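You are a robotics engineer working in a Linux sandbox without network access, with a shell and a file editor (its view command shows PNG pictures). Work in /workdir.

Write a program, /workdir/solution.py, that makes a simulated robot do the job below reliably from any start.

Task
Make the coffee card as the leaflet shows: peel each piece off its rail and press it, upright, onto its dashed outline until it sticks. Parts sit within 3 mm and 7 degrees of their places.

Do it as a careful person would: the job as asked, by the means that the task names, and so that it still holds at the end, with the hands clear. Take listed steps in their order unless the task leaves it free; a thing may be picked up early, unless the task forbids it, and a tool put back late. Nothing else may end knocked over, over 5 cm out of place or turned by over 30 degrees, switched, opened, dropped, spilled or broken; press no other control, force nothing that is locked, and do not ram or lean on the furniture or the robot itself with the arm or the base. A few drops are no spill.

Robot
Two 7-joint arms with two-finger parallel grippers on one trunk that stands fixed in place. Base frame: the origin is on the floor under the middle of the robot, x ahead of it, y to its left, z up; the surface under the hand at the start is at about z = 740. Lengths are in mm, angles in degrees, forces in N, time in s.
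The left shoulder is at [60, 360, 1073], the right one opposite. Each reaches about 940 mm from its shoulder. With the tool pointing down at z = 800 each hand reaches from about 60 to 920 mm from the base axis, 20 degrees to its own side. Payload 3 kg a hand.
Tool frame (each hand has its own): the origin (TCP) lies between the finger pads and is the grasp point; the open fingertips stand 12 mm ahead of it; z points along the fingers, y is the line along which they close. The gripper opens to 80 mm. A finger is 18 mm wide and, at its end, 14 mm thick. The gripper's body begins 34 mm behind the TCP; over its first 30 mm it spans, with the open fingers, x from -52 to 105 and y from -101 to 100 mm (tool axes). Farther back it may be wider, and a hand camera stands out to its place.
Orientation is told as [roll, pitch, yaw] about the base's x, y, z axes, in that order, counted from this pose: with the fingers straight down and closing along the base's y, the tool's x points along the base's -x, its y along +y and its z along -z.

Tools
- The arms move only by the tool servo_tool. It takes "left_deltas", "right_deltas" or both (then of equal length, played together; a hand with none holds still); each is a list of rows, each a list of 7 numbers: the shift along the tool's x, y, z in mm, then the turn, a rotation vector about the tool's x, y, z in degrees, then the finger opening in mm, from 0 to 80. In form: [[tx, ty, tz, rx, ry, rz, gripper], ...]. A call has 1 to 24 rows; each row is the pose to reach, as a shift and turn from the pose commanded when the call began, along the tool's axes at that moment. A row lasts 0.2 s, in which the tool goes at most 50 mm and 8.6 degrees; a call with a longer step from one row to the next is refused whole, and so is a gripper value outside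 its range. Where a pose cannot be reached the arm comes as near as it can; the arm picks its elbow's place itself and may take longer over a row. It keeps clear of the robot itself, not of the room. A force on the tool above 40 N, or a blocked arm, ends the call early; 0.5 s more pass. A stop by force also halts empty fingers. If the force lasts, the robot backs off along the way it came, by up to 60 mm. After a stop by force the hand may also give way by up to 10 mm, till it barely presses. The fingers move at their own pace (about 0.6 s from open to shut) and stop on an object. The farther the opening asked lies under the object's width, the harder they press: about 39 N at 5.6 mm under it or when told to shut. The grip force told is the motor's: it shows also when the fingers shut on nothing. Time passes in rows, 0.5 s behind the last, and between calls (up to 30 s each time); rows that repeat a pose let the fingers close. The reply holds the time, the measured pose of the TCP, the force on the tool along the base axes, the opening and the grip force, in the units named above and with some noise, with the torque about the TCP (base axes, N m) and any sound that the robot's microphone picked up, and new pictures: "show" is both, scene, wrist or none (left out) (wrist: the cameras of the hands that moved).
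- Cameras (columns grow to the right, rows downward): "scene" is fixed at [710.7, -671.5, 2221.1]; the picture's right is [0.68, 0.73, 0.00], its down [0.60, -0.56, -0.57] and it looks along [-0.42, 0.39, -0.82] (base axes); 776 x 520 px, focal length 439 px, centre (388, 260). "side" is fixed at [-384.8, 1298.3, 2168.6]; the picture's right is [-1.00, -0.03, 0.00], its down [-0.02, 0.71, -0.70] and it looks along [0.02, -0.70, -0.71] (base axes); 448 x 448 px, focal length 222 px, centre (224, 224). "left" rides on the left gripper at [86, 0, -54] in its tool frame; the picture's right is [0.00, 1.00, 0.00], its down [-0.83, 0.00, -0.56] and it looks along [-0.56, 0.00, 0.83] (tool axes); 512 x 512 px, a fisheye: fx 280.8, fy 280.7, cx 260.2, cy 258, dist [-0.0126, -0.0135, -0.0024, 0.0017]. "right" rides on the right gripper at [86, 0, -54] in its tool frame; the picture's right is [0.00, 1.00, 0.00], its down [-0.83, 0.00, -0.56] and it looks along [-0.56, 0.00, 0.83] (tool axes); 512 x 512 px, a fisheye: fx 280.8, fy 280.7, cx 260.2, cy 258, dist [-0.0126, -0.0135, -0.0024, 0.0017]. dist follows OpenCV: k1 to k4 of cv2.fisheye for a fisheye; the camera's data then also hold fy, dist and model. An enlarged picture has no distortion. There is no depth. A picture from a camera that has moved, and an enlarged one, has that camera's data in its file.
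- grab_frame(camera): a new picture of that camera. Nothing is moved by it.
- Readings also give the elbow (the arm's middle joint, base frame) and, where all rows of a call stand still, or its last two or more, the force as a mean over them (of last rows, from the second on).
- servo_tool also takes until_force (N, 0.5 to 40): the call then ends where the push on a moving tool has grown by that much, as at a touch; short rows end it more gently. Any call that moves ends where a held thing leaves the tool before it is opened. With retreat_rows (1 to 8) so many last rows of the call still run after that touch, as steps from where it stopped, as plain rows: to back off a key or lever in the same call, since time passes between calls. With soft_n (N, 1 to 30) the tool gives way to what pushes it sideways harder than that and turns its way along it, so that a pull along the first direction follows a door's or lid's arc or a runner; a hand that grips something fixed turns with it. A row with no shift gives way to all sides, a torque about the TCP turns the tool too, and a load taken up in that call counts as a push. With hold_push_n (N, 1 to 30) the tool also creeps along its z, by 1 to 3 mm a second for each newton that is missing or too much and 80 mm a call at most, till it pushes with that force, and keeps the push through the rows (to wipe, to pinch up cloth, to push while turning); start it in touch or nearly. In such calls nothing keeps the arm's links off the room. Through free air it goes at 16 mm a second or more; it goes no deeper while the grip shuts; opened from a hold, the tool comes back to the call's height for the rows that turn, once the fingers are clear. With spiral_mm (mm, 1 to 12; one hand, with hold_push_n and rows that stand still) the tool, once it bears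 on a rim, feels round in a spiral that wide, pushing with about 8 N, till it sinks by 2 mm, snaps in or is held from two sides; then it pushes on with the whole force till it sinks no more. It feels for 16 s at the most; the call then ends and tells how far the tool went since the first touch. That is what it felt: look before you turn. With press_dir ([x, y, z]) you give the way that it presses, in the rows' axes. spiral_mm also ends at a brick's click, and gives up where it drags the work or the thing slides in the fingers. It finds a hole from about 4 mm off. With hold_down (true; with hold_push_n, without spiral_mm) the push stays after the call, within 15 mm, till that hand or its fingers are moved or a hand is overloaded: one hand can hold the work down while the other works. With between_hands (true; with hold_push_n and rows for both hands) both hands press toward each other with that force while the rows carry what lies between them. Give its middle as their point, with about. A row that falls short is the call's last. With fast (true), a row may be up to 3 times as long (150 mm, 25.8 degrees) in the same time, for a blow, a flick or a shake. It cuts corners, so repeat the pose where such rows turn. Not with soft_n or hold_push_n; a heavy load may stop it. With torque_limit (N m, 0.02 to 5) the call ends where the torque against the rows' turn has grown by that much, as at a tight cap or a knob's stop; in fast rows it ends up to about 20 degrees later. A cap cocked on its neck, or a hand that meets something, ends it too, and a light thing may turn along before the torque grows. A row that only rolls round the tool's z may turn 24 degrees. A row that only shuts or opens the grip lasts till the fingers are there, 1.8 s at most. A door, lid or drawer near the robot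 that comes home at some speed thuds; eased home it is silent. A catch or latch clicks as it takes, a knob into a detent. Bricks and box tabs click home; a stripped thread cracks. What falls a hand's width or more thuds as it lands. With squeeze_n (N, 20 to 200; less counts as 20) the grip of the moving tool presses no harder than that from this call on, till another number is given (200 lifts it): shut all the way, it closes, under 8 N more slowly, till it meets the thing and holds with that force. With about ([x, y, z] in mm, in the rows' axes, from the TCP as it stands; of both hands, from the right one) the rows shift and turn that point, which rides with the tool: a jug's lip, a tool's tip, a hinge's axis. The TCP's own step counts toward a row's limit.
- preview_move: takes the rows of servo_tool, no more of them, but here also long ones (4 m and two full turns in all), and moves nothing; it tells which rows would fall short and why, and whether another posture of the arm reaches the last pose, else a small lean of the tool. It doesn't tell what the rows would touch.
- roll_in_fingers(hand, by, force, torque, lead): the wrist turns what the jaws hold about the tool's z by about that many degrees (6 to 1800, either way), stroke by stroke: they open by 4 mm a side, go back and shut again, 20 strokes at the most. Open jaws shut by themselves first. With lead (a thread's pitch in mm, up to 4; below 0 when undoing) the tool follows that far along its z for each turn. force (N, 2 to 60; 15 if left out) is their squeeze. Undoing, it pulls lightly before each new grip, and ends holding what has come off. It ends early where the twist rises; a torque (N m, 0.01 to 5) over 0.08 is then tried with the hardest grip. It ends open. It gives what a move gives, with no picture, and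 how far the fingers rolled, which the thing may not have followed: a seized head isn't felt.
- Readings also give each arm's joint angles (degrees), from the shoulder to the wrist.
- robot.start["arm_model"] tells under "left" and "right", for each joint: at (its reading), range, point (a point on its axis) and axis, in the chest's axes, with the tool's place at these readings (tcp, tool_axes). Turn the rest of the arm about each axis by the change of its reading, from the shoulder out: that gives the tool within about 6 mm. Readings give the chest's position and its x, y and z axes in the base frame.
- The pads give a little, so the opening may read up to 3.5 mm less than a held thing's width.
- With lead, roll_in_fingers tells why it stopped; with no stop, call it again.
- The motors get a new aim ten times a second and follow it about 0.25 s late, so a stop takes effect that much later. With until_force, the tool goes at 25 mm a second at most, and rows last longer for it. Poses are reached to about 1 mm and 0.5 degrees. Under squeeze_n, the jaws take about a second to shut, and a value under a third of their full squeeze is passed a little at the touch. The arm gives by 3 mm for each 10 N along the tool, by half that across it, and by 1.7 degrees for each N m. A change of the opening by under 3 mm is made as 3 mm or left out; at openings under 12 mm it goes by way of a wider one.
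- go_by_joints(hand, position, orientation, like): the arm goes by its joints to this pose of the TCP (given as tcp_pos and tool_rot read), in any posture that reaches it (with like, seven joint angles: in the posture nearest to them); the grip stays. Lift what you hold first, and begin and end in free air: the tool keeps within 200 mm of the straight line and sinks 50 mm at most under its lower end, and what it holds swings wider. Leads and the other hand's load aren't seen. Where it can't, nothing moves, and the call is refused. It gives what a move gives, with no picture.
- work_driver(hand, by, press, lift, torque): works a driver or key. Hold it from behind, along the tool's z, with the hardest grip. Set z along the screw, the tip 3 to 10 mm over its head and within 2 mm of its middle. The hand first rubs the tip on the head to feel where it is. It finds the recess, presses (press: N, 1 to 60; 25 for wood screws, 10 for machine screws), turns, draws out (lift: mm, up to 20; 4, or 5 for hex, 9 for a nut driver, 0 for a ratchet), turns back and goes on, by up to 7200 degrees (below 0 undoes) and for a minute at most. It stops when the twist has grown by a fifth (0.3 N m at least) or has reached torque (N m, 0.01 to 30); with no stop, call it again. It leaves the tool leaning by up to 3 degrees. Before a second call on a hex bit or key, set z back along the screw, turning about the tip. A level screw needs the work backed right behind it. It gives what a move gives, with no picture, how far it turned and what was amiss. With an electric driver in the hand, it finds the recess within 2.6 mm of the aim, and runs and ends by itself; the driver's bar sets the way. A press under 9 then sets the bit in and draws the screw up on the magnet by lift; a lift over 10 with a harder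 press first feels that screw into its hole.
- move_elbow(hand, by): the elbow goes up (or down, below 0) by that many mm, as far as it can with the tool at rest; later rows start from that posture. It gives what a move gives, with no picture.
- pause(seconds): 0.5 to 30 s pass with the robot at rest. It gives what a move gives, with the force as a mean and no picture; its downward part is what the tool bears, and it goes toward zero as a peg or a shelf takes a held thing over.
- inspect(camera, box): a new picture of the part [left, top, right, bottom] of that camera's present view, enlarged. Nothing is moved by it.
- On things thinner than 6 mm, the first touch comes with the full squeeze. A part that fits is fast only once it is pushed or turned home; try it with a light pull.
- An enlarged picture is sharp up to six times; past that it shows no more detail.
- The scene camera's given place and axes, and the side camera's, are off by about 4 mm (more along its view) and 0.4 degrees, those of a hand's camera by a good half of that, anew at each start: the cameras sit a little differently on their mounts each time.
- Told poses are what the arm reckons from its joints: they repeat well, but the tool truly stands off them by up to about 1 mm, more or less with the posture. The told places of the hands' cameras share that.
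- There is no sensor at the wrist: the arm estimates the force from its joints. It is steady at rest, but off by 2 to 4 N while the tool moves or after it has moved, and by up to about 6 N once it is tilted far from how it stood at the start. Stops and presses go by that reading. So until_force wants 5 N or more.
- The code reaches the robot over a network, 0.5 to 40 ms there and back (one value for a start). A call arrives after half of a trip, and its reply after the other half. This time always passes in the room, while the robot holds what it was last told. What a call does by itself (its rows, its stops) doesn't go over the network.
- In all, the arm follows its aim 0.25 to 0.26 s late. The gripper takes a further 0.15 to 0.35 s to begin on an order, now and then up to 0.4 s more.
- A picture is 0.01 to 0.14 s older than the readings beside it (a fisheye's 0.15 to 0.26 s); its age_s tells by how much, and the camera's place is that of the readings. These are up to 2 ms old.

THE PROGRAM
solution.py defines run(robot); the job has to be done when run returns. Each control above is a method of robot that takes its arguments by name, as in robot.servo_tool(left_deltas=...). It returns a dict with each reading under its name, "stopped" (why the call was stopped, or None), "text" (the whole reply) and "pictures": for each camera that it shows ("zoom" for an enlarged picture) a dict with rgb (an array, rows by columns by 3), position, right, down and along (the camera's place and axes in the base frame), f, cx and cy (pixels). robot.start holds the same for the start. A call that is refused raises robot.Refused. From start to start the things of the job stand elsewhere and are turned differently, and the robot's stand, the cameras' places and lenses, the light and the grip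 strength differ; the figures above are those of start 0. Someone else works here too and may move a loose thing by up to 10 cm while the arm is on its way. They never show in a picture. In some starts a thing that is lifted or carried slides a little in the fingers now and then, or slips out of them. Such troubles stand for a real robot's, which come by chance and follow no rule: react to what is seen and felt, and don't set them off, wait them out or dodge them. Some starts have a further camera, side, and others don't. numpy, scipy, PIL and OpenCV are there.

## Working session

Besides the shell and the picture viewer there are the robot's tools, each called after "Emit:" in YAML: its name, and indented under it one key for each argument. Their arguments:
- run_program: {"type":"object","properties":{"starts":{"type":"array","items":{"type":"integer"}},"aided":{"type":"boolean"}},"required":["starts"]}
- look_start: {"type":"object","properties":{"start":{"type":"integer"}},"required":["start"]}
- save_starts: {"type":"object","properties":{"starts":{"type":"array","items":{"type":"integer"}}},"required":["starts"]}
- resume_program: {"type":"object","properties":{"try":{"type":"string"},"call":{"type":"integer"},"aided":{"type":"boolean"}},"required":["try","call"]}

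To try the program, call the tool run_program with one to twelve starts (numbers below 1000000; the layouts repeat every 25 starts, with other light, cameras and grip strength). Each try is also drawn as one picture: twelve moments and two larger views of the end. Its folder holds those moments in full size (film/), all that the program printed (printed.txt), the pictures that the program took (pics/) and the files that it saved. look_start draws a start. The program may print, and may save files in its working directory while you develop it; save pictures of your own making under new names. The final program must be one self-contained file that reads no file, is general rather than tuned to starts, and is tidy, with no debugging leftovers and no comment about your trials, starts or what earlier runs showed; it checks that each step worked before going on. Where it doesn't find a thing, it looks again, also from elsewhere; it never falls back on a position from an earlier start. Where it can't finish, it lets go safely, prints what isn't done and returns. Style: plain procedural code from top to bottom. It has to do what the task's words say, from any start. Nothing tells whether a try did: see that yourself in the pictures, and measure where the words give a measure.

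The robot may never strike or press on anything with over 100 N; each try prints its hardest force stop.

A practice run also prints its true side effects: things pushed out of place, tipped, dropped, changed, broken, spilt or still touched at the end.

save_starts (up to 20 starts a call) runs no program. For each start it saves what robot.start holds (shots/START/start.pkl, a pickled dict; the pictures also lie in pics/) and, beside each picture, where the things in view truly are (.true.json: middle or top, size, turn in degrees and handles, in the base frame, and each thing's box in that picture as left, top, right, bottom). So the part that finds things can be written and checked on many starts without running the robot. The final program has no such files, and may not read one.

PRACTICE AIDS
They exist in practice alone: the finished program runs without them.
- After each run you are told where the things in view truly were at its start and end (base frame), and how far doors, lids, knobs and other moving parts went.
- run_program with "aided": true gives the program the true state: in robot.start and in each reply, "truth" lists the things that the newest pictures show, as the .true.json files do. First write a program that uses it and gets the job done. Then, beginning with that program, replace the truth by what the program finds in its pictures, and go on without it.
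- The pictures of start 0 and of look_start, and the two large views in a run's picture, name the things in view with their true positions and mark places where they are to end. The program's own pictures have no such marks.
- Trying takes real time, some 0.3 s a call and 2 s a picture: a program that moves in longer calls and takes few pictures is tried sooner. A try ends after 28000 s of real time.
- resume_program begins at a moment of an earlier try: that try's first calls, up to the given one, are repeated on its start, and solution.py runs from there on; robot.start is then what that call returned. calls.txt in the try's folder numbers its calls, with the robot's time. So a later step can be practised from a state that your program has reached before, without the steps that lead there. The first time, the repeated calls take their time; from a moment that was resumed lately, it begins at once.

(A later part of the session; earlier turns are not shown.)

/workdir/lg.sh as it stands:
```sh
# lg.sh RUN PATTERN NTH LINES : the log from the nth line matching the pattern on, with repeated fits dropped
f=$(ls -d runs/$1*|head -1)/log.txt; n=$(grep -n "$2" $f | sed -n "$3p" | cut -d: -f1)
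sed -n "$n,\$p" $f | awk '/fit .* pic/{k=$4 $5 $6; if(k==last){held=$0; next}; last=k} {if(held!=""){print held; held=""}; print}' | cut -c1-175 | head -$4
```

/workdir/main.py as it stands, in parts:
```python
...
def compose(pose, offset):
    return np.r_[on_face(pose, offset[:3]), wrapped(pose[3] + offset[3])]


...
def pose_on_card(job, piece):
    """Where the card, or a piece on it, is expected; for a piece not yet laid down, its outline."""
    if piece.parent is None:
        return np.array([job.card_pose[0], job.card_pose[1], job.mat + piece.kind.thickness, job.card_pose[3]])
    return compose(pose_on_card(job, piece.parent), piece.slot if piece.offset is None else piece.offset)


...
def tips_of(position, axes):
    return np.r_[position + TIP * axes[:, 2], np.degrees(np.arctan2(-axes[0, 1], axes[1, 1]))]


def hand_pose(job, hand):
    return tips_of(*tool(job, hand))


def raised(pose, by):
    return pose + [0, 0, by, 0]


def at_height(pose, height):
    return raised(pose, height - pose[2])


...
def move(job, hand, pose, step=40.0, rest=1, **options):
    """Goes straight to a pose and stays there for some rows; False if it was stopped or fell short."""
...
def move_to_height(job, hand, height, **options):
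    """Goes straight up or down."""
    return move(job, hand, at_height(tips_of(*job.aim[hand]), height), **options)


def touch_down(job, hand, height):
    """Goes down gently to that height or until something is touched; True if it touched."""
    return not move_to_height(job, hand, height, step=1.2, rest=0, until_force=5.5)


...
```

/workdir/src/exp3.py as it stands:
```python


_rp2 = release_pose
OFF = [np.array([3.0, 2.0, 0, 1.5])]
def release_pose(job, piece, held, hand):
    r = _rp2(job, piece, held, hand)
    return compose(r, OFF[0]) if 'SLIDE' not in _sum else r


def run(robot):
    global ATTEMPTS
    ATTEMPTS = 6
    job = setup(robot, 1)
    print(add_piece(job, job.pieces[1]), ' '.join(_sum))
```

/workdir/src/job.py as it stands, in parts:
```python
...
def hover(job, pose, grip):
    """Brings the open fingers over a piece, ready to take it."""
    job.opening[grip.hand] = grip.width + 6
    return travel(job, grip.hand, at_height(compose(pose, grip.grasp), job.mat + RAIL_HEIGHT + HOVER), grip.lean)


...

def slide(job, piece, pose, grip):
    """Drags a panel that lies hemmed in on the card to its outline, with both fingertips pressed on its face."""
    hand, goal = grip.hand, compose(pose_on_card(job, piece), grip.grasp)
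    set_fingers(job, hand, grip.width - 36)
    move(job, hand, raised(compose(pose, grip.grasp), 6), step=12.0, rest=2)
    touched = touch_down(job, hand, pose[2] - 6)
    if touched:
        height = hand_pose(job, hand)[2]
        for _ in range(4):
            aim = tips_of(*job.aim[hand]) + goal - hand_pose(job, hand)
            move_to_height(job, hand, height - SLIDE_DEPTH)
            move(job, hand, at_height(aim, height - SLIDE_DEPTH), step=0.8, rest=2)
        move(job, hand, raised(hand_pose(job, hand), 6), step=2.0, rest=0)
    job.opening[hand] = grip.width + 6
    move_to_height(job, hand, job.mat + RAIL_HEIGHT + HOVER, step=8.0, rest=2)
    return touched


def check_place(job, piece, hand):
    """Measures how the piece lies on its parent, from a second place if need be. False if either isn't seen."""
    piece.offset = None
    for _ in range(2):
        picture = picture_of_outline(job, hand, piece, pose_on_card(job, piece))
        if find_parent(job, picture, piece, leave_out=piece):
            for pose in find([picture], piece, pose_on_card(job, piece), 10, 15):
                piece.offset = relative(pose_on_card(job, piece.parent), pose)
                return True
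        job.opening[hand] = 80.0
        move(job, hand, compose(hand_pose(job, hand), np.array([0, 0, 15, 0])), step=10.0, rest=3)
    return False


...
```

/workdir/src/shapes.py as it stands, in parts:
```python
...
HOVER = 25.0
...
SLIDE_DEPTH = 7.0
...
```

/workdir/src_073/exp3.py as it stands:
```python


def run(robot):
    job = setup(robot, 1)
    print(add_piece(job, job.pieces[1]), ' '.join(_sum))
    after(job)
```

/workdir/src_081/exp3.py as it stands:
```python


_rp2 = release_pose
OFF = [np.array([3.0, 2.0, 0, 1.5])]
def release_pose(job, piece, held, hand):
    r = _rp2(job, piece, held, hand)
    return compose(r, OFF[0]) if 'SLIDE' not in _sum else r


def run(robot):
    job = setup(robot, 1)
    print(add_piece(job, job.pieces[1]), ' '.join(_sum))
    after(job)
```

Emit:
resume_program:
  try: "068_start36"
  call: 142

```text
start 36: the program ran to its end; ended at 406 s after 145 calls; force stops 0; side effects: none; picture: runs/088_start36/film.png
truly, at the start (base frame, mm): tan ribbed panel middle [680.0, 235.0, 760.0], turned -90.0 degrees; white lower panel middle [585.0, 235.0, 760.0], turned -90.0 degrees; red cup cutout middle [595.0, -215.0, 761.0], turned -90.0 degrees; steam cutout middle [680.0, -216.0, 761.0], turned -90.0 degrees; small heart cutout middle [760.0, -215.0, 761.0], turned -90.0 degrees; teal cup cutout middle [595.0, -270.0, 761.0], turned -90.0 degrees; steam cutout middle [680.0, -271.0, 761.0], turned -90.0 degrees; small heart cutout middle [760.0, -270.0, 761.0], turned -90.0 degrees; yellow cup cutout middle [595.0, -160.0, 761.0], turned -90.0 degrees; steam cutout middle [680.0, -161.0, 761.0], turned -90.0 degrees; small heart cutout middle [760.0, -160.0, 761.0], turned -90.0 degrees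; oval coffee label middle [770.0, 280.0, 761.0], turned -90.0 degrees; pink greeting banner middle [770.0, 190.0, 761.0], turned -90.0 degrees; large brown card middle [680.0, 10.0, 751.0], turned -90.0 degrees; green project board middle [680.0, 10.0, 749.0], turned -90.0 degrees; coffee card leaflet middle [953.0, 36.0, 873.0], turned -88.0 degrees
truly, at the end (base frame, mm): tan ribbed panel middle [709.0, 11.0, 753.0], turned -88.0 degrees; white lower panel middle [648.0, 11.0, 753.0], turned -90.0 degrees; red cup cutout middle [595.0, -214.0, 761.0], turned -90.0 degrees; steam cutout middle [679.0, -215.0, 761.0], turned -90.0 degrees; small heart cutout middle [760.0, -214.0, 761.0], turned -90.0 degrees; teal cup cutout middle [595.0, -269.0, 761.0], turned -90.0 degrees; steam cutout middle [679.0, -270.0, 761.0], turned -90.0 degrees; small heart cutout middle [760.0, -269.0, 761.0], turned -90.0 degrees; yellow cup cutout middle [595.0, -159.0, 761.0], turned -90.0 degrees; steam cutout middle [679.0, -160.0, 761.0], turned -90.0 degrees; small heart cutout middle [759.0, -159.0, 761.0], turned -90.0 degrees; oval coffee label middle [768.0, 281.0, 761.0], turned -90.0 degrees; pink greeting banner middle [769.0, 191.0, 761.0], turned -90.0 degrees; large brown card middle [679.0, 11.0, 751.0], turned -90.0 degrees; green project board middle [679.0, 11.0, 749.0], turned -90.0 degrees; coffee card leaflet middle [953.0, 36.0, 873.0], turned -88.0 degrees
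True S 
tan panel l/0/0 slope(-0,-4)@9 2.6,1.2,1.6 
tan panel l/0/0 SLIDE 0.9,0.2,1.4 P 0.9,0.3,1.3
```

```bash
cd /workdir; sh lg.sh 088 "slide \.\.\." 1 44 | grep -v "fit \|check_place \.\.\.\|choose"
```

```text
 283.5   slide ...
 284.8          l 2 [709.7, 8.6, 783.8, -88.5] err [-0.2, 0.1, -0.2, -0.2] F [-0.8, -1.1, 0.9] gap 19.6 0.0  
 286.1          l 4 [710.1, 8.9, 759.9, -88.5] err [0.2, 0.4, -0.1, -0.2] F [0.9, -2.3, 0.3] gap 19.6 0.1  
 288.2          l 10 [709.8, 8.8, 753.5, -88.5] err [-0.1, 0.2, 5.5, -0.2] F [-1.4, -0.7, 2.1] gap 19.6 0.1 stopped in row 8 (left hand): TOUCH 
 289.1          l 2 [710.2, 8.5, 753.3, -88.5] err [0.3, -0.2, 6.8, -0.2] F [-5.4, 1.9, 13.9] gap 20.0 0.1  
 290.9          l 6 [710.2, 8.4, 753.4, -89.2] err [1.4, -2.6, 6.9, 0.4] F [1.2, -3.9, 11.3] gap 19.6 0.0  
 291.8          l 2 [710.2, 8.4, 753.4, -89.2] err [1.4, -2.6, 6.9, 0.4] F [1.2, -3.8, 11.3] gap 19.6 0.2  
 293.5          l 6 [709.4, 9.3, 753.6, -90.0] err [2.1, -4.4, 7.1, 0.2] F [3.5, -7.1, 11.7] gap 19.2 0.0  
 294.4          l 2 [709.4, 9.3, 753.6, -90.0] err [2.1, -4.4, 7.1, 0.2] F [3.5, -7.1, 11.7] gap 19.2 0.0  
 295.9          l 5 [708.3, 11.5, 753.5, -90.1] err [1.7, -4.0, 7.0, -0.1] F [0.4, -5.6, 12.2] gap 19.2 0.0  
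 296.8          l 2 [708.3, 11.5, 753.5, -90.1] err [1.7, -4.0, 7.0, -0.1] F [0.5, -5.6, 12.2] gap 19.2 0.1  
 297.9          l 3 [708.3, 11.6, 753.5, -89.7] err [1.3, -3.6, 7.0, 0.1] F [3.3, -5.8, 11.3] gap 19.2 0.0  
 299.8          l 7 [708.2, 11.8, 759.5, -89.6] err [-0.1, 0.2, -0.0, 0.1] F [-0.6, -2.4, -0.6] gap 19.6 0.1  
 301.5          l 6 [708.4, 11.8, 784.6, -89.6] err [0.2, 0.1, 0.6, 0.1] F [0.8, -0.6, -1.6] gap 61.6 0.1  
 301.5   slide => True SLIDE
 301.5   check_place => True 0.9,0.2,1.4
 301.5   press ...
 304.3          l 2 [708.3, 11.8, 784.5, -89.6] err [0.1, 0.1, 0.5, 0.1] F [0.7, -0.5, -1.6] gap 0.0 30.0  
 305.6          l 3 [707.6, 47.1, 764.8, -88.4] err [-0.1, -0.2, 0.0, -0.1] F [0.3, -1.9, 1.0] gap 0.0 29.5  
 307.1          l 5 [708.0, 47.0, 756.3, -88.4] err [0.3, -0.3, -0.7, -0.1] F [-0.3, -0.7, 1.3] gap 0.0 29.9  
 308.4          l 4 [707.9, 47.0, 755.4, -88.4] err [0.2, -0.3, -1.6, -0.1] F [-0.3, -0.4, 0.8] gap 0.0 30.0  
 309.3          l 2 [708.0, 47.0, 756.8, -88.4] err [0.3, -0.3, -0.2, -0.1] F [-0.6, -0.2, 1.1] gap 0.0 30.1  
 310.6          l 4 [707.9, 47.0, 754.9, -88.4] err [0.2, -0.3, -2.1, -0.1] F [-1.3, 0.0, 0.5] gap 0.0 30.3  
 311.5          l 2 [708.0, 47.2, 756.9, -88.4] err [0.3, -0.1, -0.1, -0.1] F [-0.8, 0.2, 0.2] gap 0.0 30.0  
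 312.8          l 4 [707.9, 47.2, 754.5, -88.4] err [0.2, -0.1, -2.5, -0.1] F [-0.6, -0.6, 1.1] gap 0.0 30.4  
 313.7          l 2 [708.1, 47.2, 756.5, -88.4] err [0.4, -0.1, -0.5, -0.1] F [-1.0, -0.5, -0.7] gap 0.0 29.9  
 315.0          l 4 [707.9, 47.2, 754.5, -88.4] err [0.2, -0.1, -2.5, -0.1] F [-0.6, -1.7, 2.1] gap 0.0 29.6  
 315.9          l 2 [707.8, 47.3, 756.3, -88.4] err [0.1, -0.0, -0.7, -0.1] F [-0.8, -1.2, 0.8] gap 0.0 30.0  
 317.2          l 4 [708.1, 47.2, 754.4, -88.4] err [0.4, -0.1, -2.6, -0.1] F [-1.3, -1.2, 3.7] gap 0.0 30.3  
 318.1          l 2 [707.9, 47.4, 756.7, -88.4] err [0.2, 0.1, -0.3, -0.1] F [0.2, -0.8, 1.2] gap 0.0 30.4  
 319.4          l 4 [707.2, 46.7, 754.3, -88.4] err [-0.5, -0.6, -2.7, -0.1] F [-0.6, 0.2, 3.1] gap 0.0 29.7  
 320.4          l 2 [707.4, 47.0, 756.6, -88.4] err [-0.3, -0.3, -0.4, -0.1] F [-0.7, -0.4, 0.7] gap 0.0 29.5  
 321.7          l 4 [707.5, 46.8, 754.7, -88.4] err [-0.2, -0.5, -2.3, -0.0] F [0.5, -1.4, 4.3] gap 0.0 30.3  
 322.6          l 2 [707.4, 47.0, 756.5, -88.4] err [-0.3, -0.3, -0.5, -0.1] F [-0.8, -0.6, 0.2] gap 0.0 29.8  
 323.9          l 4 [707.4, 46.6, 754.5, -88.4] err [-0.3, -0.7, -2.5, -0.1] F [-3.4, 0.7, 4.9] gap 0.0 29.6  
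 324.8          l 2 [707.4, 47.0, 756.6, -88.4] err [-0.3, -0.3, -0.4, -0.1] F [-0.3, -0.7, 1.7] gap 0.0 29.6  
 326.1          l 4 [707.4, 46.8, 754.4, -88.5] err [-0.4, -0.5, -2.6, -0.1] F [-1.5, -1.0, 6.0] gap 0.0 29.9  
 327.0          l 2 [707.6, 47.0, 756.6, -88.4] err [-0.1, -0.3, -0.4, -0.0] F [-0.4, -0.1, -1.4] gap 0.0 29.9  
 328.3          l 4 [707.6, 47.3, 754.5, -88.5] err [-0.2, -0.0, -2.5, -0.1] F [-1.2, 0.9, 8.8] gap 0.0 30.1  
 329.2          l 2 [707.6, 47.3, 756.2, -88.4] err [-0.1, -0.0, -0.8, -0.0] F [0.0, -0.5, 0.8] gap 0.0 30.3  
```

```bash
cd /workdir; python3 - <<'E'
def sub(f,a,b):
    s=open(f).read(); assert s.count(a)==1,(f,a,s.count(a)); open(f,'w').write(s.replace(a,b))
s=open('src/job.py').read()
a=s.index('def slide('); b=s.index('def check_place(')
s=s[:a]+'''def slide(job, piece, pose, grip):
    """Drags a panel that lies hemmed in on the card to its outline, with the spread fingertips pressed on its face."""
    hand, lengthwise = grip.hand, np.array([0, 0, 0, 90])
    spot, goal = compose(pose, lengthwise), compose(pose_on_card(job, piece), lengthwise)
    job.opening[hand] = 80.0
    move(job, hand, raised(spot, HOVER))
    move(job, hand, raised(spot, 6), step=12.0, rest=2)
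    touched = touch_down(job, hand, pose[2] - 6)
    if touched:
        height = hand_pose(job, hand)[2] - SLIDE_DEPTH
        move_to_height(job, hand, height)
        # The arm yields to the drag, so it is aimed farther by what it still falls short.
        for _ in range(4):
            move(job, hand, at_height(tips_of(*job.aim[hand]) + goal - hand_pose(job, hand), height), step=0.8, rest=2)
        move(job, hand, raised(hand_pose(job, hand), 6), step=2.0, rest=0)
    hover(job, pose, grip)
    return touched


'''+s[b:]
open('src/job.py','w').write(s)
sub('src/exp3.py','[3.0, 2.0, 0, 1.5]','[-2.5, -1.0, 0, 2.2]')
E
sh build.sh devtail setup exp3
```

```text
(no output)
```

Emit:
resume_program:
  try: "068_start36"
  call: 142

```text
start 36: the program ran to its end; ended at 432 s after 156 calls; force stops 0; side effects: none; picture: runs/089_start36/film.png
truly, at the start (base frame, mm): tan ribbed panel middle [680.0, 235.0, 760.0], turned -90.0 degrees; white lower panel middle [585.0, 235.0, 760.0], turned -90.0 degrees; red cup cutout middle [595.0, -215.0, 761.0], turned -90.0 degrees; steam cutout middle [680.0, -216.0, 761.0], turned -90.0 degrees; small heart cutout middle [760.0, -215.0, 761.0], turned -90.0 degrees; teal cup cutout middle [595.0, -270.0, 761.0], turned -90.0 degrees; steam cutout middle [680.0, -271.0, 761.0], turned -90.0 degrees; small heart cutout middle [760.0, -270.0, 761.0], turned -90.0 degrees; yellow cup cutout middle [595.0, -160.0, 761.0], turned -90.0 degrees; steam cutout middle [680.0, -161.0, 761.0], turned -90.0 degrees; small heart cutout middle [760.0, -160.0, 761.0], turned -90.0 degrees; oval coffee label middle [770.0, 280.0, 761.0], turned -90.0 degrees; pink greeting banner middle [770.0, 190.0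, 761.0], turned -90.0 degrees; large brown card middle [680.0, 10.0, 751.0], turned -90.0 degrees; green project board middle [680.0, 10.0, 749.0], turned -90.0 degrees; coffee card leaflet middle [953.0, 36.0, 873.0], turned -88.0 degrees
truly, at the end (base frame, mm): tan ribbed panel middle [709.0, 11.0, 753.0], turned -89.0 degrees; white lower panel middle [648.0, 10.0, 753.0], turned -90.0 degrees; red cup cutout middle [595.0, -215.0, 761.0], turned -90.0 degrees; steam cutout middle [680.0, -216.0, 761.0], turned -90.0 degrees; small heart cutout middle [760.0, -215.0, 761.0], turned -90.0 degrees; teal cup cutout middle [595.0, -270.0, 761.0], turned -90.0 degrees; steam cutout middle [680.0, -271.0, 761.0], turned -90.0 degrees; small heart cutout middle [760.0, -270.0, 761.0], turned -90.0 degrees; yellow cup cutout middle [595.0, -160.0, 761.0], turned -90.0 degrees; steam cutout middle [680.0, -161.0, 761.0], turned -90.0 degrees; small heart cutout middle [760.0, -160.0, 761.0], turned -90.0 degrees; oval coffee label middle [769.0, 280.0, 761.0], turned -90.0 degrees; pink greeting banner middle [769.0, 190.0, 761.0], turned -90.0 degrees; large brown card middle [679.0, 10.0, 751.0], turned -90.0 degrees; green project board middle [680.0, 10.0, 749.0], turned -90.0 degrees; coffee card leaflet middle [953.0, 36.0, 873.0], turned -88.0 degrees
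True S 
tan panel l/0/0 slope(-0,-4)@9 -2.7,-1.9,1.9 
tan panel l/0/0 SLIDE -2.6,-1.8,1.8 
tan panel l/0/0 SLIDE -0.5,-0.7,0.8 P -0.5,-0.6,0.8
```

```bash
cd /workdir; sh lg.sh 089 "slide \.\.\." 1 24 | grep -v "fit \|check_place \.\.\.\|choose"
```

```text
 283.8   slide ...
 286.9          l 13 [707.4, 13.1, 778.9, 2.4] err [0.3, -0.7, -0.1, 0.2] F [-1.7, 0.2, 0.9] gap 80.0 0.0  
 288.2          l 4 [707.2, 13.9, 759.8, 2.3] err [0.1, 0.1, -0.2, 0.1] F [-1.2, -1.4, 0.5] gap 80.0 0.0  
 290.7          l 10 [707.2, 13.4, 753.7, 2.4] err [0.0, -0.5, 5.7, 0.2] F [-0.6, -0.4, 1.0] gap 80.0 0.1 stopped in row 10 (left hand): TOUCH 
 291.6          l 2 [707.4, 13.3, 753.5, 2.4] err [0.3, -0.4, 6.8, 0.2] F [-3.5, 1.8, 12.5] gap 80.0 0.1  
 293.4          l 6 [709.0, 12.1, 753.5, 0.8] err [0.3, 0.5, 6.8, 0.7] F [-2.8, 2.4, 14.5] gap 80.0 0.0  
 294.6          l 4 [709.4, 11.9, 753.5, 0.3] err [0.7, 1.3, 6.8, 0.7] F [-4.3, 3.8, 14.8] gap 79.6 0.2  
 296.0          l 4 [709.5, 11.8, 753.5, 0.3] err [1.1, 1.9, 6.8, 0.7] F [-4.0, 5.4, 14.8] gap 79.6 0.0  
 297.3          l 4 [709.5, 11.7, 753.5, 0.3] err [1.6, 2.5, 6.8, 0.7] F [-2.3, 6.0, 14.6] gap 79.6 0.0  
 299.2          l 7 [709.0, 11.3, 759.4, 0.3] err [-0.5, -0.4, -0.1, 0.0] F [0.6, -1.3, -0.8] gap 80.0 0.1  
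 300.5          l 4 [709.3, 11.2, 780.7, 0.3] err [-0.1, -0.4, -0.3, -0.0] F [-0.2, -1.4, 1.6] gap 62.0 0.0  
 304.0          l 15 [707.3, 14.3, 784.3, -87.9] err [0.1, 0.5, 0.3, -0.1] F [0.9, -2.3, 1.5] gap 62.0 0.1  
 304.0   slide => True SLIDE
 304.0   check_place => True -2.6,-1.8,1.8
tan panel l/0/0
 307.1          l 4 [707.2, 12.7, 783.4, -87.9] err [0.0, -0.0, -0.6, 0.1] F [0.6, -0.9, 0.4] gap 62.0 0.0  
 307.1   slide ...
 310.2          l 13 [706.9, 12.7, 779.3, 1.8] err [-0.3, -0.0, 0.3, -0.2] F [-2.2, -1.0, 2.6] gap 80.0 0.1  
```

```bash
cd /workdir; grep -n "def slide" -A20 src/job.py | head -3; cp -r src src_089; sh build.sh devtail blowtail; cat errs.py
```

```text
233:def slide(job, piece, pose, grip):
234-    """Drags a panel that lies hemmed in on the card to its outline, with the spread fingertips pressed on its face."""
235-    hand, lengthwise = grip.hand, np.array([0, 0, 0, 90])
import sys,glob,re,numpy as np
np.set_printoptions(suppress=True,precision=2,linewidth=170)
rows={}
for a in sys.argv[1:]:
  for f in glob.glob(f'runs/{a}*/log.txt'):
    for l in open(f):
        if ' ERR ' in l:
            w=l.split(); n=w[2].split('_')[-1] if 'cup' in w[2] else w[2]; n+=' lean' if float(w[5])>0 else ''
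            rows.setdefault(n,[]).append([float(w[i]) for i in (7,8,10,11,13,14,16,17,19,21)])
print('arm x y, held x y, parent x y, total x y, turn, dz')
for n,r in sorted(rows.items()):
    r=np.array(r); print(n.ljust(12),str(len(r)).rjust(3),'mean',r.mean(0),'\n'+' '*17+'sd  ',r.std(0),'max %.1f'%np.hypot(r[:,6],r[:,7]).max())
```

Emit:
run_program:
  starts: [32,28,37,26]

```text
start 32: the program ran to its end; ended at 1534 s after 1238 calls; force stops 0; side effects: none; picture: runs/090_start32/film.png
truly, at the start (base frame, mm): tan ribbed panel middle [730.0, 385.0, 760.0], turned -90.0 degrees; white lower panel middle [635.0, 385.0, 760.0], turned -90.0 degrees; red cup cutout middle [645.0, -65.0, 761.0], turned -90.0 degrees; steam cutout middle [730.0, -65.0, 761.0], turned -90.0 degrees; teal cup cutout middle [645.0, -120.0, 761.0], turned -90.0 degrees; steam cutout middle [730.0, -120.0, 761.0], turned -90.0 degrees; yellow cup cutout middle [645.0, -10.0, 761.0], turned -90.0 degrees; steam cutout middle [730.0, -10.0, 761.0], turned -90.0 degrees; oval coffee label middle [820.0, 430.0, 761.0], turned -90.0 degrees; pink greeting banner middle [820.0, 340.0, 761.0], turned -90.0 degrees; large brown card middle [730.0, 160.0, 751.0], turned -90.0 degrees; green project board middle [730.0, 160.0, 749.0], turned -90.0 degrees
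truly, at the end (base frame, mm): tan ribbed panel middle [759.0, 126.0, 753.0], turned -90.0 degrees; white lower panel middle [698.0, 125.0, 753.0], turned -90.0 degrees; red cup cutout middle [703.0, 191.0, 755.0], turned -90.0 degrees; steam cutout middle [750.0, 99.0, 755.0], turned -89.0 degrees; small heart cutout middle [703.0, 99.0, 758.0], turned -89.0 degrees; teal cup cutout middle [704.0, 97.0, 755.0], turned -90.0 degrees; steam cutout middle [750.0, 63.0, 755.0], turned -91.0 degrees; small heart cutout middle [703.0, 193.0, 758.0], turned -91.0 degrees; yellow cup cutout middle [703.0, 60.0, 755.0], turned -90.0 degrees; steam cutout middle [750.0, 192.0, 755.0], turned -89.0 degrees; small heart cutout middle [703.0, 62.0, 758.0], turned -89.0 degrees; oval coffee label middle [703.0, 144.0, 755.0], turned -89.0 degrees; pink greeting banner middle [771.0, 145.0, 755.0], turned -90.0 degrees; large brown card middle [729.0, 125.0, 751.0], turned -90.0 degrees; green project board middle [729.0, 125.0, 749.0], turned -90.0 degrees; coffee card leaflet middle [1008.0, 125.0, 873.0], turned -91.0 degrees
board [ -0. -36.] slips 0:0.3 1:1.4 2:0.1 3:0.1 4:0.2 5:0.1 6:0.1 7:0.2 8:0.2 9:0.2 10:0.0 11:0.0 12:0.0
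S SLID(-0.4,-1.0,-6) PICKFAIL S PICKFAIL S S

start 28: the program ran to its end; ended at 1534 s after 1225 calls; force stops 0; side effects: none; picture: runs/090_start28/film.png
truly, at the start (base frame, mm): tan ribbed panel middle [730.0, 235.0, 760.0], turned -90.0 degrees; white lower panel middle [635.0, 235.0, 760.0], turned -90.0 degrees; red cup cutout middle [645.0, -215.0, 761.0], turned -90.0 degrees; steam cutout middle [730.0, -215.0, 761.0], turned -90.0 degrees; teal cup cutout middle [645.0, -270.0, 761.0], turned -90.0 degrees; steam cutout middle [730.0, -270.0, 761.0], turned -90.0 degrees; yellow cup cutout middle [645.0, -160.0, 761.0], turned -90.0 degrees; steam cutout middle [730.0, -160.0, 761.0], turned -90.0 degrees; oval coffee label middle [820.0, 280.0, 761.0], turned -90.0 degrees; pink greeting banner middle [820.0, 190.0, 761.0], turned -90.0 degrees; large brown card middle [730.0, 10.0, 751.0], turned -90.0 degrees; green project board middle [730.0, 10.0, 749.0], turned -90.0 degrees
truly, at the end (base frame, mm): tan ribbed panel middle [760.0, -24.0, 753.0], turned -90.0 degrees; white lower panel middle [699.0, -24.0, 753.0], turned -90.0 degrees; red cup cutout middle [704.0, 40.0, 755.0], turned -90.0 degrees; steam cutout middle [751.0, -51.0, 755.0], turned -90.0 degrees; small heart cutout middle [705.0, -51.0, 758.0], turned -89.0 degrees; teal cup cutout middle [705.0, -53.0, 755.0], turned -90.0 degrees; steam cutout middle [752.0, -88.0, 755.0], turned -90.0 degrees; small heart cutout middle [705.0, -88.0, 758.0], turned -89.0 degrees; yellow cup cutout middle [705.0, -89.0, 755.0], turned -90.0 degrees; steam cutout middle [750.0, 42.0, 755.0], turned -89.0 degrees; small heart cutout middle [704.0,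 41.0, 758.0], turned -89.0 degrees; oval coffee label middle [705.0, -1.0, 755.0], turned -90.0 degrees; pink greeting banner middle [771.0, -5.0, 755.0], turned -90.0 degrees; large brown card middle [730.0, -24.0, 751.0], turned -90.0 degrees; green project board middle [730.0, -25.0, 749.0], turned -90.0 degrees; coffee card leaflet middle [1009.0, 46.0, 873.0], turned -93.0 degrees
board [  0. -35.] slips 0:0.1 1:0.0 2:0.0 3:0.1 4:0.2 5:0.1 6:4.6 7:0.2 8:0.1 9:0.1 10:0.0 11:0.0 12:0.0
S PICKFAIL S S

start 37: the program ran to its end; ended at 1502 s after 1216 calls; force stops 0; side effects: none; picture: runs/090_start37/film.png
truly, at the start (base frame, mm): tan ribbed panel middle [730.0, 285.0, 760.0], turned -90.0 degrees; white lower panel middle [635.0, 285.0, 760.0], turned -90.0 degrees; red cup cutout middle [645.0, -165.0, 761.0], turned -90.0 degrees; steam cutout middle [730.0, -165.0, 761.0], turned -90.0 degrees; teal cup cutout middle [645.0, -220.0, 761.0], turned -90.0 degrees; steam cutout middle [730.0, -220.0, 761.0], turned -90.0 degrees; yellow cup cutout middle [645.0, -110.0, 761.0], turned -90.0 degrees; steam cutout middle [730.0, -110.0, 761.0], turned -90.0 degrees; oval coffee label middle [820.0, 330.0, 761.0], turned -90.0 degrees; pink greeting banner middle [820.0, 240.0, 761.0], turned -90.0 degrees; large brown card middle [730.0, 60.0, 751.0], turned -90.0 degrees; green project board middle [730.0, 60.0, 749.0], turned -90.0 degrees
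truly, at the end (base frame, mm): tan ribbed panel middle [757.0, 25.0, 753.0], turned -89.0 degrees; white lower panel middle [697.0, 23.0, 753.0], turned -90.0 degrees; red cup cutout middle [702.0, 88.0, 755.0], turned -90.0 degrees; steam cutout middle [748.0, -2.0, 755.0], turned -89.0 degrees; small heart cutout middle [702.0, -3.0, 758.0], turned -88.0 degrees; teal cup cutout middle [703.0, -4.0, 755.0], turned -90.0 degrees; steam cutout middle [749.0, -39.0, 755.0], turned -89.0 degrees; small heart cutout middle [702.0, -41.0, 758.0], turned -89.0 degrees; yellow cup cutout middle [703.0, -42.0, 755.0], turned -90.0 degrees; steam cutout middle [748.0, 91.0, 755.0], turned -89.0 degrees; small heart cutout middle [702.0, 89.0, 758.0], turned -88.0 degrees; oval coffee label middle [703.0, 42.0, 755.0], turned -89.0 degrees; pink greeting banner middle [769.0, 44.0, 755.0], turned -89.0 degrees; large brown card middle [727.0, 23.0, 751.0], turned -90.0 degrees; green project board middle [727.0, 23.0, 749.0], turned -90.0 degrees; coffee card leaflet middle [998.0, 6.0, 873.0], turned -91.0 degrees
board [ -1. -37.] slips 0:1.1 1:0.0 2:0.1 3:0.1 4:0.2 5:0.1 6:0.3 7:0.0 8:0.1 9:0.1 10:0.0 11:0.0 12:0.0
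S SLID(-0.4,2.5,-2) SLID(3.5,-0.6,-1) S

start 26: the program ran to its end; ended at 1458 s after 1176 calls; force stops 0; side effects: none; picture: runs/090_start26/film.png
truly, at the start (base frame, mm): tan ribbed panel middle [680.0, 385.0, 760.0], turned -90.0 degrees; white lower panel middle [585.0, 385.0, 760.0], turned -90.0 degrees; red cup cutout middle [595.0, -65.0, 761.0], turned -90.0 degrees; steam cutout middle [680.0, -66.0, 761.0], turned -90.0 degrees; teal cup cutout middle [595.0, -120.0, 761.0], turned -90.0 degrees; steam cutout middle [680.0, -121.0, 761.0], turned -90.0 degrees; yellow cup cutout middle [595.0, -10.0, 761.0], turned -90.0 degrees; steam cutout middle [680.0, -11.0, 761.0], turned -90.0 degrees; oval coffee label middle [770.0, 430.0, 761.0], turned -90.0 degrees; pink greeting banner middle [770.0, 340.0, 761.0], turned -90.0 degrees; stamped yellow t-shirt middle [532.0, -780.0, 742.0], its own corners (two of the hem, then the upper outer ends) [[300.0, -613.0, 742.0], [300.0, -946.0, 742.0], [646.0, -1032.0, 743.0], [646.0, -527.0, 743.0]], the middle of its top edge [734.0, -780.0, 742.0], 100% lying open; large brown card middle [680.0, 160.0, 751.0], turned -90.0 degrees; green project board middle [680.0, 160.0, 749.0], turned -90.0 degrees
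truly, at the end (base frame, mm): tan ribbed panel middle [712.0, 125.0, 753.0], turned -90.0 degrees; white lower panel middle [650.0, 126.0, 753.0], turned -90.0 degrees; red cup cutout middle [656.0, 192.0, 755.0], turned -90.0 degrees; steam cutout middle [703.0, 99.0, 755.0], turned -89.0 degrees; small heart cutout middle [656.0, 100.0, 758.0], turned -89.0 degrees; teal cup cutout middle [656.0, 99.0, 755.0], turned -90.0 degrees; steam cutout middle [703.0, 62.0, 755.0], turned -89.0 degrees; small heart cutout middle [656.0, 62.0, 758.0], turned -91.0 degrees; yellow cup cutout middle [656.0, 61.0, 755.0], turned -90.0 degrees; steam cutout middle [703.0, 191.0, 755.0], turned -89.0 degrees; small heart cutout middle [655.0, 194.0, 758.0], turned -90.0 degrees; oval coffee label middle [656.0, 144.0, 755.0], turned -88.0 degrees; pink greeting banner middle [723.0, 144.0, 755.0], turned -91.0 degrees; large brown card middle [681.0, 125.0, 751.0], turned -90.0 degrees; green project board middle [682.0, 126.0, 749.0], turned -90.0 degrees; coffee card leaflet middle [951.0, 147.0, 873.0], turned -90.0 degrees
board [  2. -34.] slips 0:0.3 1:0.2 2:0.1 3:0.2 4:0.0 5:0.1 6:0.1 7:2.0 8:0.1 9:0.1 10:0.0 11:0.0 12:0.0
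S SLID(-0.3,-0.6,-6) S
```

```bash
cd /workdir; for s in 32 28 37 26; do echo == $s; cut -c1-90 runs/090_start$s/sum.txt | tr '\n' '|' | sed 's/ |/|/g'; echo; done; python3 errs.py 090; sh lg.sh 090_start28 "^oval" 1 90 | grep -v "fit \|\.\.\.$" | cut -c1-130 | sed -n '20,75p'
```

```text
== 32
S|white panel l/0/0 -0.3,0.1,0.1 P -0.5,0.2,-0.2|tan panel l/0/0 -0.3,-0.3,-0.0 P -0.3,-0.2,0.0|yellow cup l/0/0 0.2,-0.2,0.2 P 0.1,-0.3,0.1|teal cup l/0/0 0.4,-0.1,0.1 P 0.4,-0.1,0.2|red cup l/0/0 0.2,0.2,-0.3 P 0.3,0.3,-0.3|banner l/0/0 -0.7,0.3,0.2 P -0.5,0.4,0.0|oval l/0/0 -0.3,-0.1,0.4 P -0.2,-0.1,0.2|steam l/90/0 0.1,0.3,0.3 P 0.0,0.4,0.4|steam l/90/2 SLID(-0.4,-1.0,-6) 0.2,0.5,0.3 P 0.3,0.4,0.2|steam r/90/0>|steam l/90/0 slope(0,0)NOFIT@56 PICKFAIL S|steam l/90/0 PICKFAIL S|steam l/0/0 -0.7,-0.3,-1.7 P -0.7,-0.3,-1.7|heart r/-180/0>|heart l/0/0 -0.5,0.5,-0.8 P -0.5,0.5,-0.7|heart r/90/7 0.4,0.2,1.0 P 0.4,0.2,0.8|heart r/90/10 -0.2,-0.0,0.2 P -0.5,0.0,0.1 0.6,0.1,-0.2 F 0.3,-0.0,0.3 F 0.3,-0.4,0.0 F 0.|
== 28
S|white panel l/0/0 0.2,0.5,-0.0 P 0.1,0.5,-0.1|tan panel l/0/0 0.2,0.0,-0.0 P -1.2,-0.3,0.1|yellow cup r/-180/0 -0.2,-0.1,0.1 P -0.2,0.0,0.2|teal cup r/-180/0 0.9,0.1,-0.3 P 0.9,0.1,-0.3|red cup r/-180/0 0.6,-0.4,0.2 P 0.7,-0.4,0.2|banner l/0/0 -0.4,-0.5,0.0 P -0.3,-0.7,-0.2|oval l/0/0 -0.8,-0.1,0.2 P -0.7,-0.1,0.3|steam r/90/0>|steam l/90/0 slope(-0,0)NOFIT@45 PICKFAIL S|steam l/90/0 0.2,-0.8,0.4 P 0.2,-0.8,0.3|steam r/90/0 0.1,0.2,-0.1 P 0.0,0.2,-0.2|steam r/90/0 -0.3,0.3,-0.4 P -0.2,0.4,-0.3|heart r/-180/0 0.6,0.1,0.2 P 0.6,0.2,0.1|heart r/-180/0 0.0,0.7,0.8 P 0.0,0.7,0.7|heart r/-180/0 0.5,0.6,-0.1 P 0.5,0.6,-0.4 0.4,-0.4,0.2 F 0.8,0.1,-0.5 F -0.3,-0.1,0.1 F -|
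== 37
S|white panel l/0/0 -0.2,0.8,0.0 P -0.2,0.8,0.0|tan panel l/0/0 -0.8,0.0,0.0 P -0.8,-0.0,0.0|yellow cup r/-180/0 0.4,-0.1,0.1 P 0.4,-0.1,0.1|teal cup r/-180/0 -0.4,0.5,0.2 P -0.4,0.5,0.1|red cup l/0/0 0.6,0.2,-0.3 P 0.7,0.2,-0.3|banner l/0/0 -0.5,0.1,0.5 P -0.6,0.1,0.4|oval l/0/0 -0.8,0.5,-0.5 P -0.5,0.4,0.4|steam r/90/0>|steam l/90/0 SLID(-0.4,2.5,-2) 0.3,0.2,-0.2 P 0.2,0.1,-0.3|steam r/90/2 0.3,-1.2,0.1 P 0.4,-1.2,0.1|steam r/90/0 0.2,-0.0,0.5 P 0.1,-0.1,0.2|heart r/-180/1>|heart l/0/0 SLID(3.5,-0.6,-1) -3.7,0.1,-0.6|heart l/0/0 0.4,0.1,2.3 P 0.4,0.1,2.2|heart r/-180/0 0.6,-0.3,0.5 P 0.7,-0.3,0.5|heart r/-180/0 1.4,-0.2,0.4 P 1.5,-0.2,0.4 0.4,0.3,-0.3 F -0.3,0.5,0.1 F 0.3,-0.0,0.2 F -0|
== 26
S|white panel l/0/0 -0.2,0.1,0.1 P -0.2,0.2,0.0|tan panel l/0/0 0.3,0.0,-0.0 P 0.5,0.0,-0.0|yellow cup l/0/0 -0.4,0.6,0.0 P -0.5,0.6,0.1|teal cup l/0/0 -0.7,0.1,0.1 P -0.7,0.2,0.1|red cup l/0/0 -0.5,0.4,0.1 P -0.0,0.3,0.2|banner l/0/0 0.1,0.1,-0.2 P -0.1,-0.1,-0.5|oval l/0/0 -2.0,0.2,0.4|oval l/0/0 -0.0,0.0,0.7 P -0.7,-0.0,1.2|steam l/90/0 SLID(-0.3,-0.6,-6) 0.5,-0.1,0.6 P 0.4,-0.1,0.7|steam l/90/0 -0.3,-0.2,0.3 P -0.2,-0.2,0.3|steam l/90/0 -0.4,-0.0,0.6 P -0.3,-0.0,0.6|heart l/0/1 0.1,-0.3,0.4 P 0.1,-0.3,0.5|heart r/-180/0 0.2,0.3,0.3 P 0.2,0.3,0.2|heart r/-180/0 1.1,-0.1,-0.9 P 1.1,-0.1,-1.0 0.1,0.3,0.2 F -0.7,0.1,0.0 F -0.4,0.5,-0.0 F|
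arm x y, held x y, parent x y, total x y, turn, dz
banner         4 mean [ 0.15  0.05  0.07 -0.17  0.18  0.12  0.39  0.01  0.11  0.28] 
                 sd   [0.18 0.24 0.25 0.33 0.16 0.15 0.28 0.31 0.24 0.28] max 0.8
cup           12 mean [ 0.01  0.13  0.03 -0.07  0.1   0.05  0.13  0.1   0.03 -0.01] 
                 sd   [0.29 0.19 0.5  0.34 0.37 0.17 0.49 0.3  0.2  0.21] max 0.9
heart         10 mean [ 0.07  0.03  0.66 -0.04  0.1  -0.01  0.83 -0.03  0.21  0.05] 
                 sd   [0.22 0.44 0.96 0.2  0.21 0.09 1.06 0.38 0.89 0.3 ] max 3.7
heart lean     3 mean [ 0.05 -0.14 -0.04  0.01 -0.12 -0.03 -0.11 -0.16  0.5  -0.14] 
                 sd   [0.18 0.39 0.1  0.11 0.07 0.08 0.11 0.26 0.33 0.26] max 0.4
oval           5 mean [ 0.05  0.24  0.63 -0.22  0.09  0.09  0.76  0.1   0.24  0.08] 
                 sd   [0.22 0.15 0.52 0.12 0.24 0.21 0.66 0.24 0.39 0.4 ] max 2.0
steam         10 mean [ 0.1   0.16  0.09 -0.01 -0.11 -0.2   0.08 -0.06  0.03 -0.02] 
                 sd   [0.2  0.34 0.32 0.32 0.19 0.19 0.37 0.26 0.66 0.49] max 0.8
steam lean     2 mean [ 0.26 -0.07  0.2   0.04 -0.1  -0.24  0.35 -0.28  0.22 -0.07] 
                 sd   [0.29 0.09 0.4  0.11 0.11 0.04 0.81 0.01 0.12 0.1 ] max 1.2
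tan_panel      4 mean [-0.21  0.3  -0.06 -0.15  0.4  -0.21  0.13 -0.05 -0.01 -0.07] 
                 sd   [0.17 0.39 0.21 0.22 0.26 0.23 0.44 0.12 0.02 0.31] max 0.8
white_panel    4 mean [-0.33  0.14  0.29 -0.11  0.18  0.35  0.15  0.37  0.04  0.1 ] 
                 sd   [0.22 0.3  0.4  0.15 0.18 0.11 0.19 0.28 0.05 0.12] max 0.8
 649.8          l 2 [703.9, 30.3, 754.3, -90.0] err [0.2, 0.3, -0.0, 0.0] F [-0.3, -0.6, 0.2] gap 31.8 0.0  
 651.6          l 6 [702.9, 30.0, 784.1, -90.0] err [-0.9, -0.0, 0.4, 0.0] F [-0.1, -0.5, -1.6] gap 31.8 0.1  
 651.6   check_place => True -0.8,-0.1,0.2
 651.6   ERR oval left -90 0 arm 0.21 0.16 held 0.11 -0.34 parent 0.48 0.03 total 0.79 -0.14 turn 0.23 dz -0.0
 653.9          l 2 [702.9, 30.0, 784.0, -90.0] err [-0.9, -0.0, 0.3, 0.0] F [-0.1, -0.6, -1.7] gap 0.0 30.4  
 655.4          l 1 [703.1, 21.3, 766.6, -90.1] err [-0.8, -0.4, -0.8, -0.2] F [-0.7, 0.9, -0.9] gap 0.0 30.3  
 657.7          l 5 [704.3, 22.4, 760.0, -90.0] err [0.4, 0.7, 0.4, -0.1] F [-1.7, 0.8, -0.1] gap 0.0 29.9  
 659.0          l 4 [704.2, 22.3, 757.9, -90.0] err [0.3, 0.6, -1.7, -0.1] F [-1.5, 0.5, 0.2] gap 0.0 30.5  
 660.0          l 2 [704.1, 22.1, 759.5, -90.0] err [0.2, 0.4, -0.1, -0.1] F [-1.6, 0.6, 0.1] gap 0.0 30.0  
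 661.3          l 4 [703.9, 22.3, 757.5, -90.0] err [-0.0, 0.6, -2.1, -0.1] F [-1.5, 0.5, -0.1] gap 0.0 30.1  
 662.3          l 2 [704.0, 22.1, 759.8, -90.0] err [0.1, 0.4, 0.2, -0.1] F [-1.8, 0.1, 0.1] gap 0.0 30.3  
 663.6          l 4 [704.2, 22.0, 757.4, -90.0] err [0.3, 0.3, -2.2, -0.1] F [-1.3, 0.0, 0.2] gap 0.0 30.5  
 664.6          l 2 [704.1, 22.3, 759.9, -90.0] err [0.2, 0.6, 0.3, -0.1] F [-1.0, -0.4, -0.5] gap 0.0 30.1  
 665.9          l 4 [704.1, 22.1, 757.0, -90.0] err [0.2, 0.4, -2.6, -0.1] F [-0.7, 0.2, 1.2] gap 0.0 30.1  
 666.9          l 2 [704.0, 22.2, 760.0, -90.0] err [0.2, 0.5, 0.4, -0.1] F [-0.7, 0.2, -1.1] gap 0.0 30.5  
 668.2          l 4 [704.3, 22.2, 757.1, -90.0] err [0.4, 0.5, -2.5, -0.1] F [-0.1, -0.7, 1.7] gap 0.0 30.4  
 669.1          l 2 [703.9, 22.1, 760.0, -90.0] err [0.1, 0.4, 0.4, -0.1] F [-0.4, -0.9, -1.2] gap 0.0 30.0  
 670.5          l 4 [704.0, 22.0, 757.1, -90.0] err [0.1, 0.3, -2.5, -0.1] F [-0.6, -0.4, 2.0] gap 0.0 30.3  
 671.4          l 2 [703.6, 22.3, 759.9, -90.0] err [-0.3, 0.6, 0.3, -0.1] F [-0.5, -0.3, -1.1] gap 0.0 30.3  
 672.8          l 4 [703.9, 22.2, 757.2, -90.0] err [-0.0, 0.5, -2.4, -0.1] F [-1.2, 0.1, 2.2] gap 0.0 30.3  
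 673.7          l 2 [703.6, 22.4, 759.6, -90.0] err [-0.3, 0.7, 0.0, -0.1] F [-0.5, -0.7, -1.0] gap 0.0 30.0  
 675.1          l 4 [703.5, 22.2, 757.1, -90.0] err [-0.4, 0.5, -2.5, -0.1] F [-2.3, 0.4, 3.6] gap 0.0 30.0  
 676.0          l 2 [703.8, 21.4, 759.6, -90.1] err [-0.0, -0.3, 0.0, -0.2] F [-0.9, -0.3, -1.6] gap 0.0 30.2  
 677.4          l 4 [703.4, 21.6, 756.8, -90.1] err [-0.5, -0.1, -2.8, -0.2] F [-2.1, 0.2, 3.7] gap 0.0 30.5  
 678.3          l 2 [703.8, 22.7, 760.0, -90.0] err [-0.1, 1.0, 0.4, -0.1] F [-0.6, 0.2, -1.0] gap 0.0 29.9  
 679.6          l 4 [703.6, 22.0, 757.1, -90.1] err [-0.3, 0.3, -2.5, -0.1] F [-0.3, 0.5, 4.9] gap 0.0 30.1  
 680.6          l 2 [703.4, 22.2, 760.1, -90.0] err [-0.5, 0.5, 0.5, -0.1] F [-0.7, -0.7, -1.3] gap 0.0 30.5  
 681.9          l 4 [703.3, 22.3, 757.0, -90.1] err [-0.6, 0.6, -2.6, -0.1] F [-2.2, 0.6, 8.3] gap 0.0 30.1  
 682.9          l 2 [704.0, 21.7, 759.7, -90.0] err [0.2, -0.0, 0.1, -0.1] F [-0.2, 0.6, -0.6] gap 0.0 30.4  
 684.2          l 4 [703.2, 22.2, 756.9, -90.1] err [-0.7, 0.5, -2.7, -0.1] F [-1.9, -0.5, 11.0] gap 0.0 30.1  
 685.2          l 2 [703.3, 22.4, 759.9, -90.0] err [-0.6, 0.7, 0.3, -0.1] F [-0.3, 0.0, -1.0] gap 0.0 30.1  
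 686.1          l 2 [703.9, 22.0, 767.5, -90.0] err [-0.1, 0.1, 0.1, -0.1] F [-0.1, 0.2, -0.5] gap 0.0 30.5  
 686.9          l 1 [703.9, 22.0, 767.4, -90.0] err [-0.0, 0.3, 0.5, -0.1] F [-0.2, 0.1, -0.5] gap 0.0 30.5  
 688.4          l 5 [703.6, 21.9, 759.2, -90.0] err [-0.3, 0.2, 0.1, -0.1] F [-0.6, -0.2, 0.5] gap 0.0 30.1  
 689.8          l 4 [703.6, 21.9, 757.1, -90.0] err [-0.3, 0.2, -2.0, -0.1] F [-1.9, 0.7, 4.0] gap 0.0 29.7  
 690.7          l 2 [703.7, 21.8, 759.1, -90.0] err [-0.2, 0.1, -0.0, -0.1] F [-0.6, 0.3, -0.3] gap 0.0 30.2  
 692.0          l 4 [703.7, 21.8, 757.2, -90.0] err [-0.2, 0.1, -1.9, -0.1] F [-1.2, 0.2, 2.9] gap 0.0 31.0  
 693.0          l 2 [703.9, 22.0, 758.9, -90.0] err [0.1, 0.3, -0.2, -0.1] F [-0.9, -0.3, -0.2] gap 0.0 29.8  
 694.3          l 4 [703.9, 21.8, 757.1, -90.0] err [-0.0, 0.1, -2.0, -0.1] F [-1.5, -0.1, 2.9] gap 0.0 30.4  
 695.3          l 2 [703.7, 21.9, 759.1, -90.0] err [-0.1, 0.2, -0.0, -0.1] F [-0.1, -0.6, 0.2] gap 0.0 31.4  
 696.6          l 4 [703.9, 21.9, 757.0, -90.0] err [-0.0, 0.2, -2.1, -0.1] F [-0.5, -0.9, 0.9] gap 0.0 30.0  
 697.6          l 2 [703.7, 21.9, 759.3, -90.0] err [-0.2, 0.2, 0.2, -0.1] F [-0.1, -0.5, -0.2] gap 0.0 30.3  
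 698.9          l 4 [703.5, 21.7, 757.2, -90.0] err [-0.4, -0.0, -1.9, -0.1] F [0.2, -0.4, 0.8] gap 0.0 30.8  
 699.9          l 2 [703.7, 21.7, 759.0, -90.0] err [-0.2, -0.0, -0.1, -0.1] F [0.0, -0.5, 0.5] gap 0.0 30.3  
 700.8          l 2 [703.8, 22.0, 767.2, -90.0] err [-0.0, 0.3, 0.3, -0.1] F [-1.0, -0.4, -0.7] gap 0.0 30.5  
 702.1          l 4 [703.9, 30.1, 781.2, -90.0] err [0.1, -0.1, -0.5, -0.0] F [-1.4, -0.3, -1.5] gap 60.0 0.1  
 702.1   press => True P
 702.1   check_place => True -0.7,-0.1,0.3
 702.1   choose => 
steam r/90/0>
 706.6          l 15 [461.3, 480.0, 1002.1, 0.2] err [1.3, -0.0, 1.4, 0.2] F [-2.1, -0.4, -0.4] gap 60.0 0.0  
```

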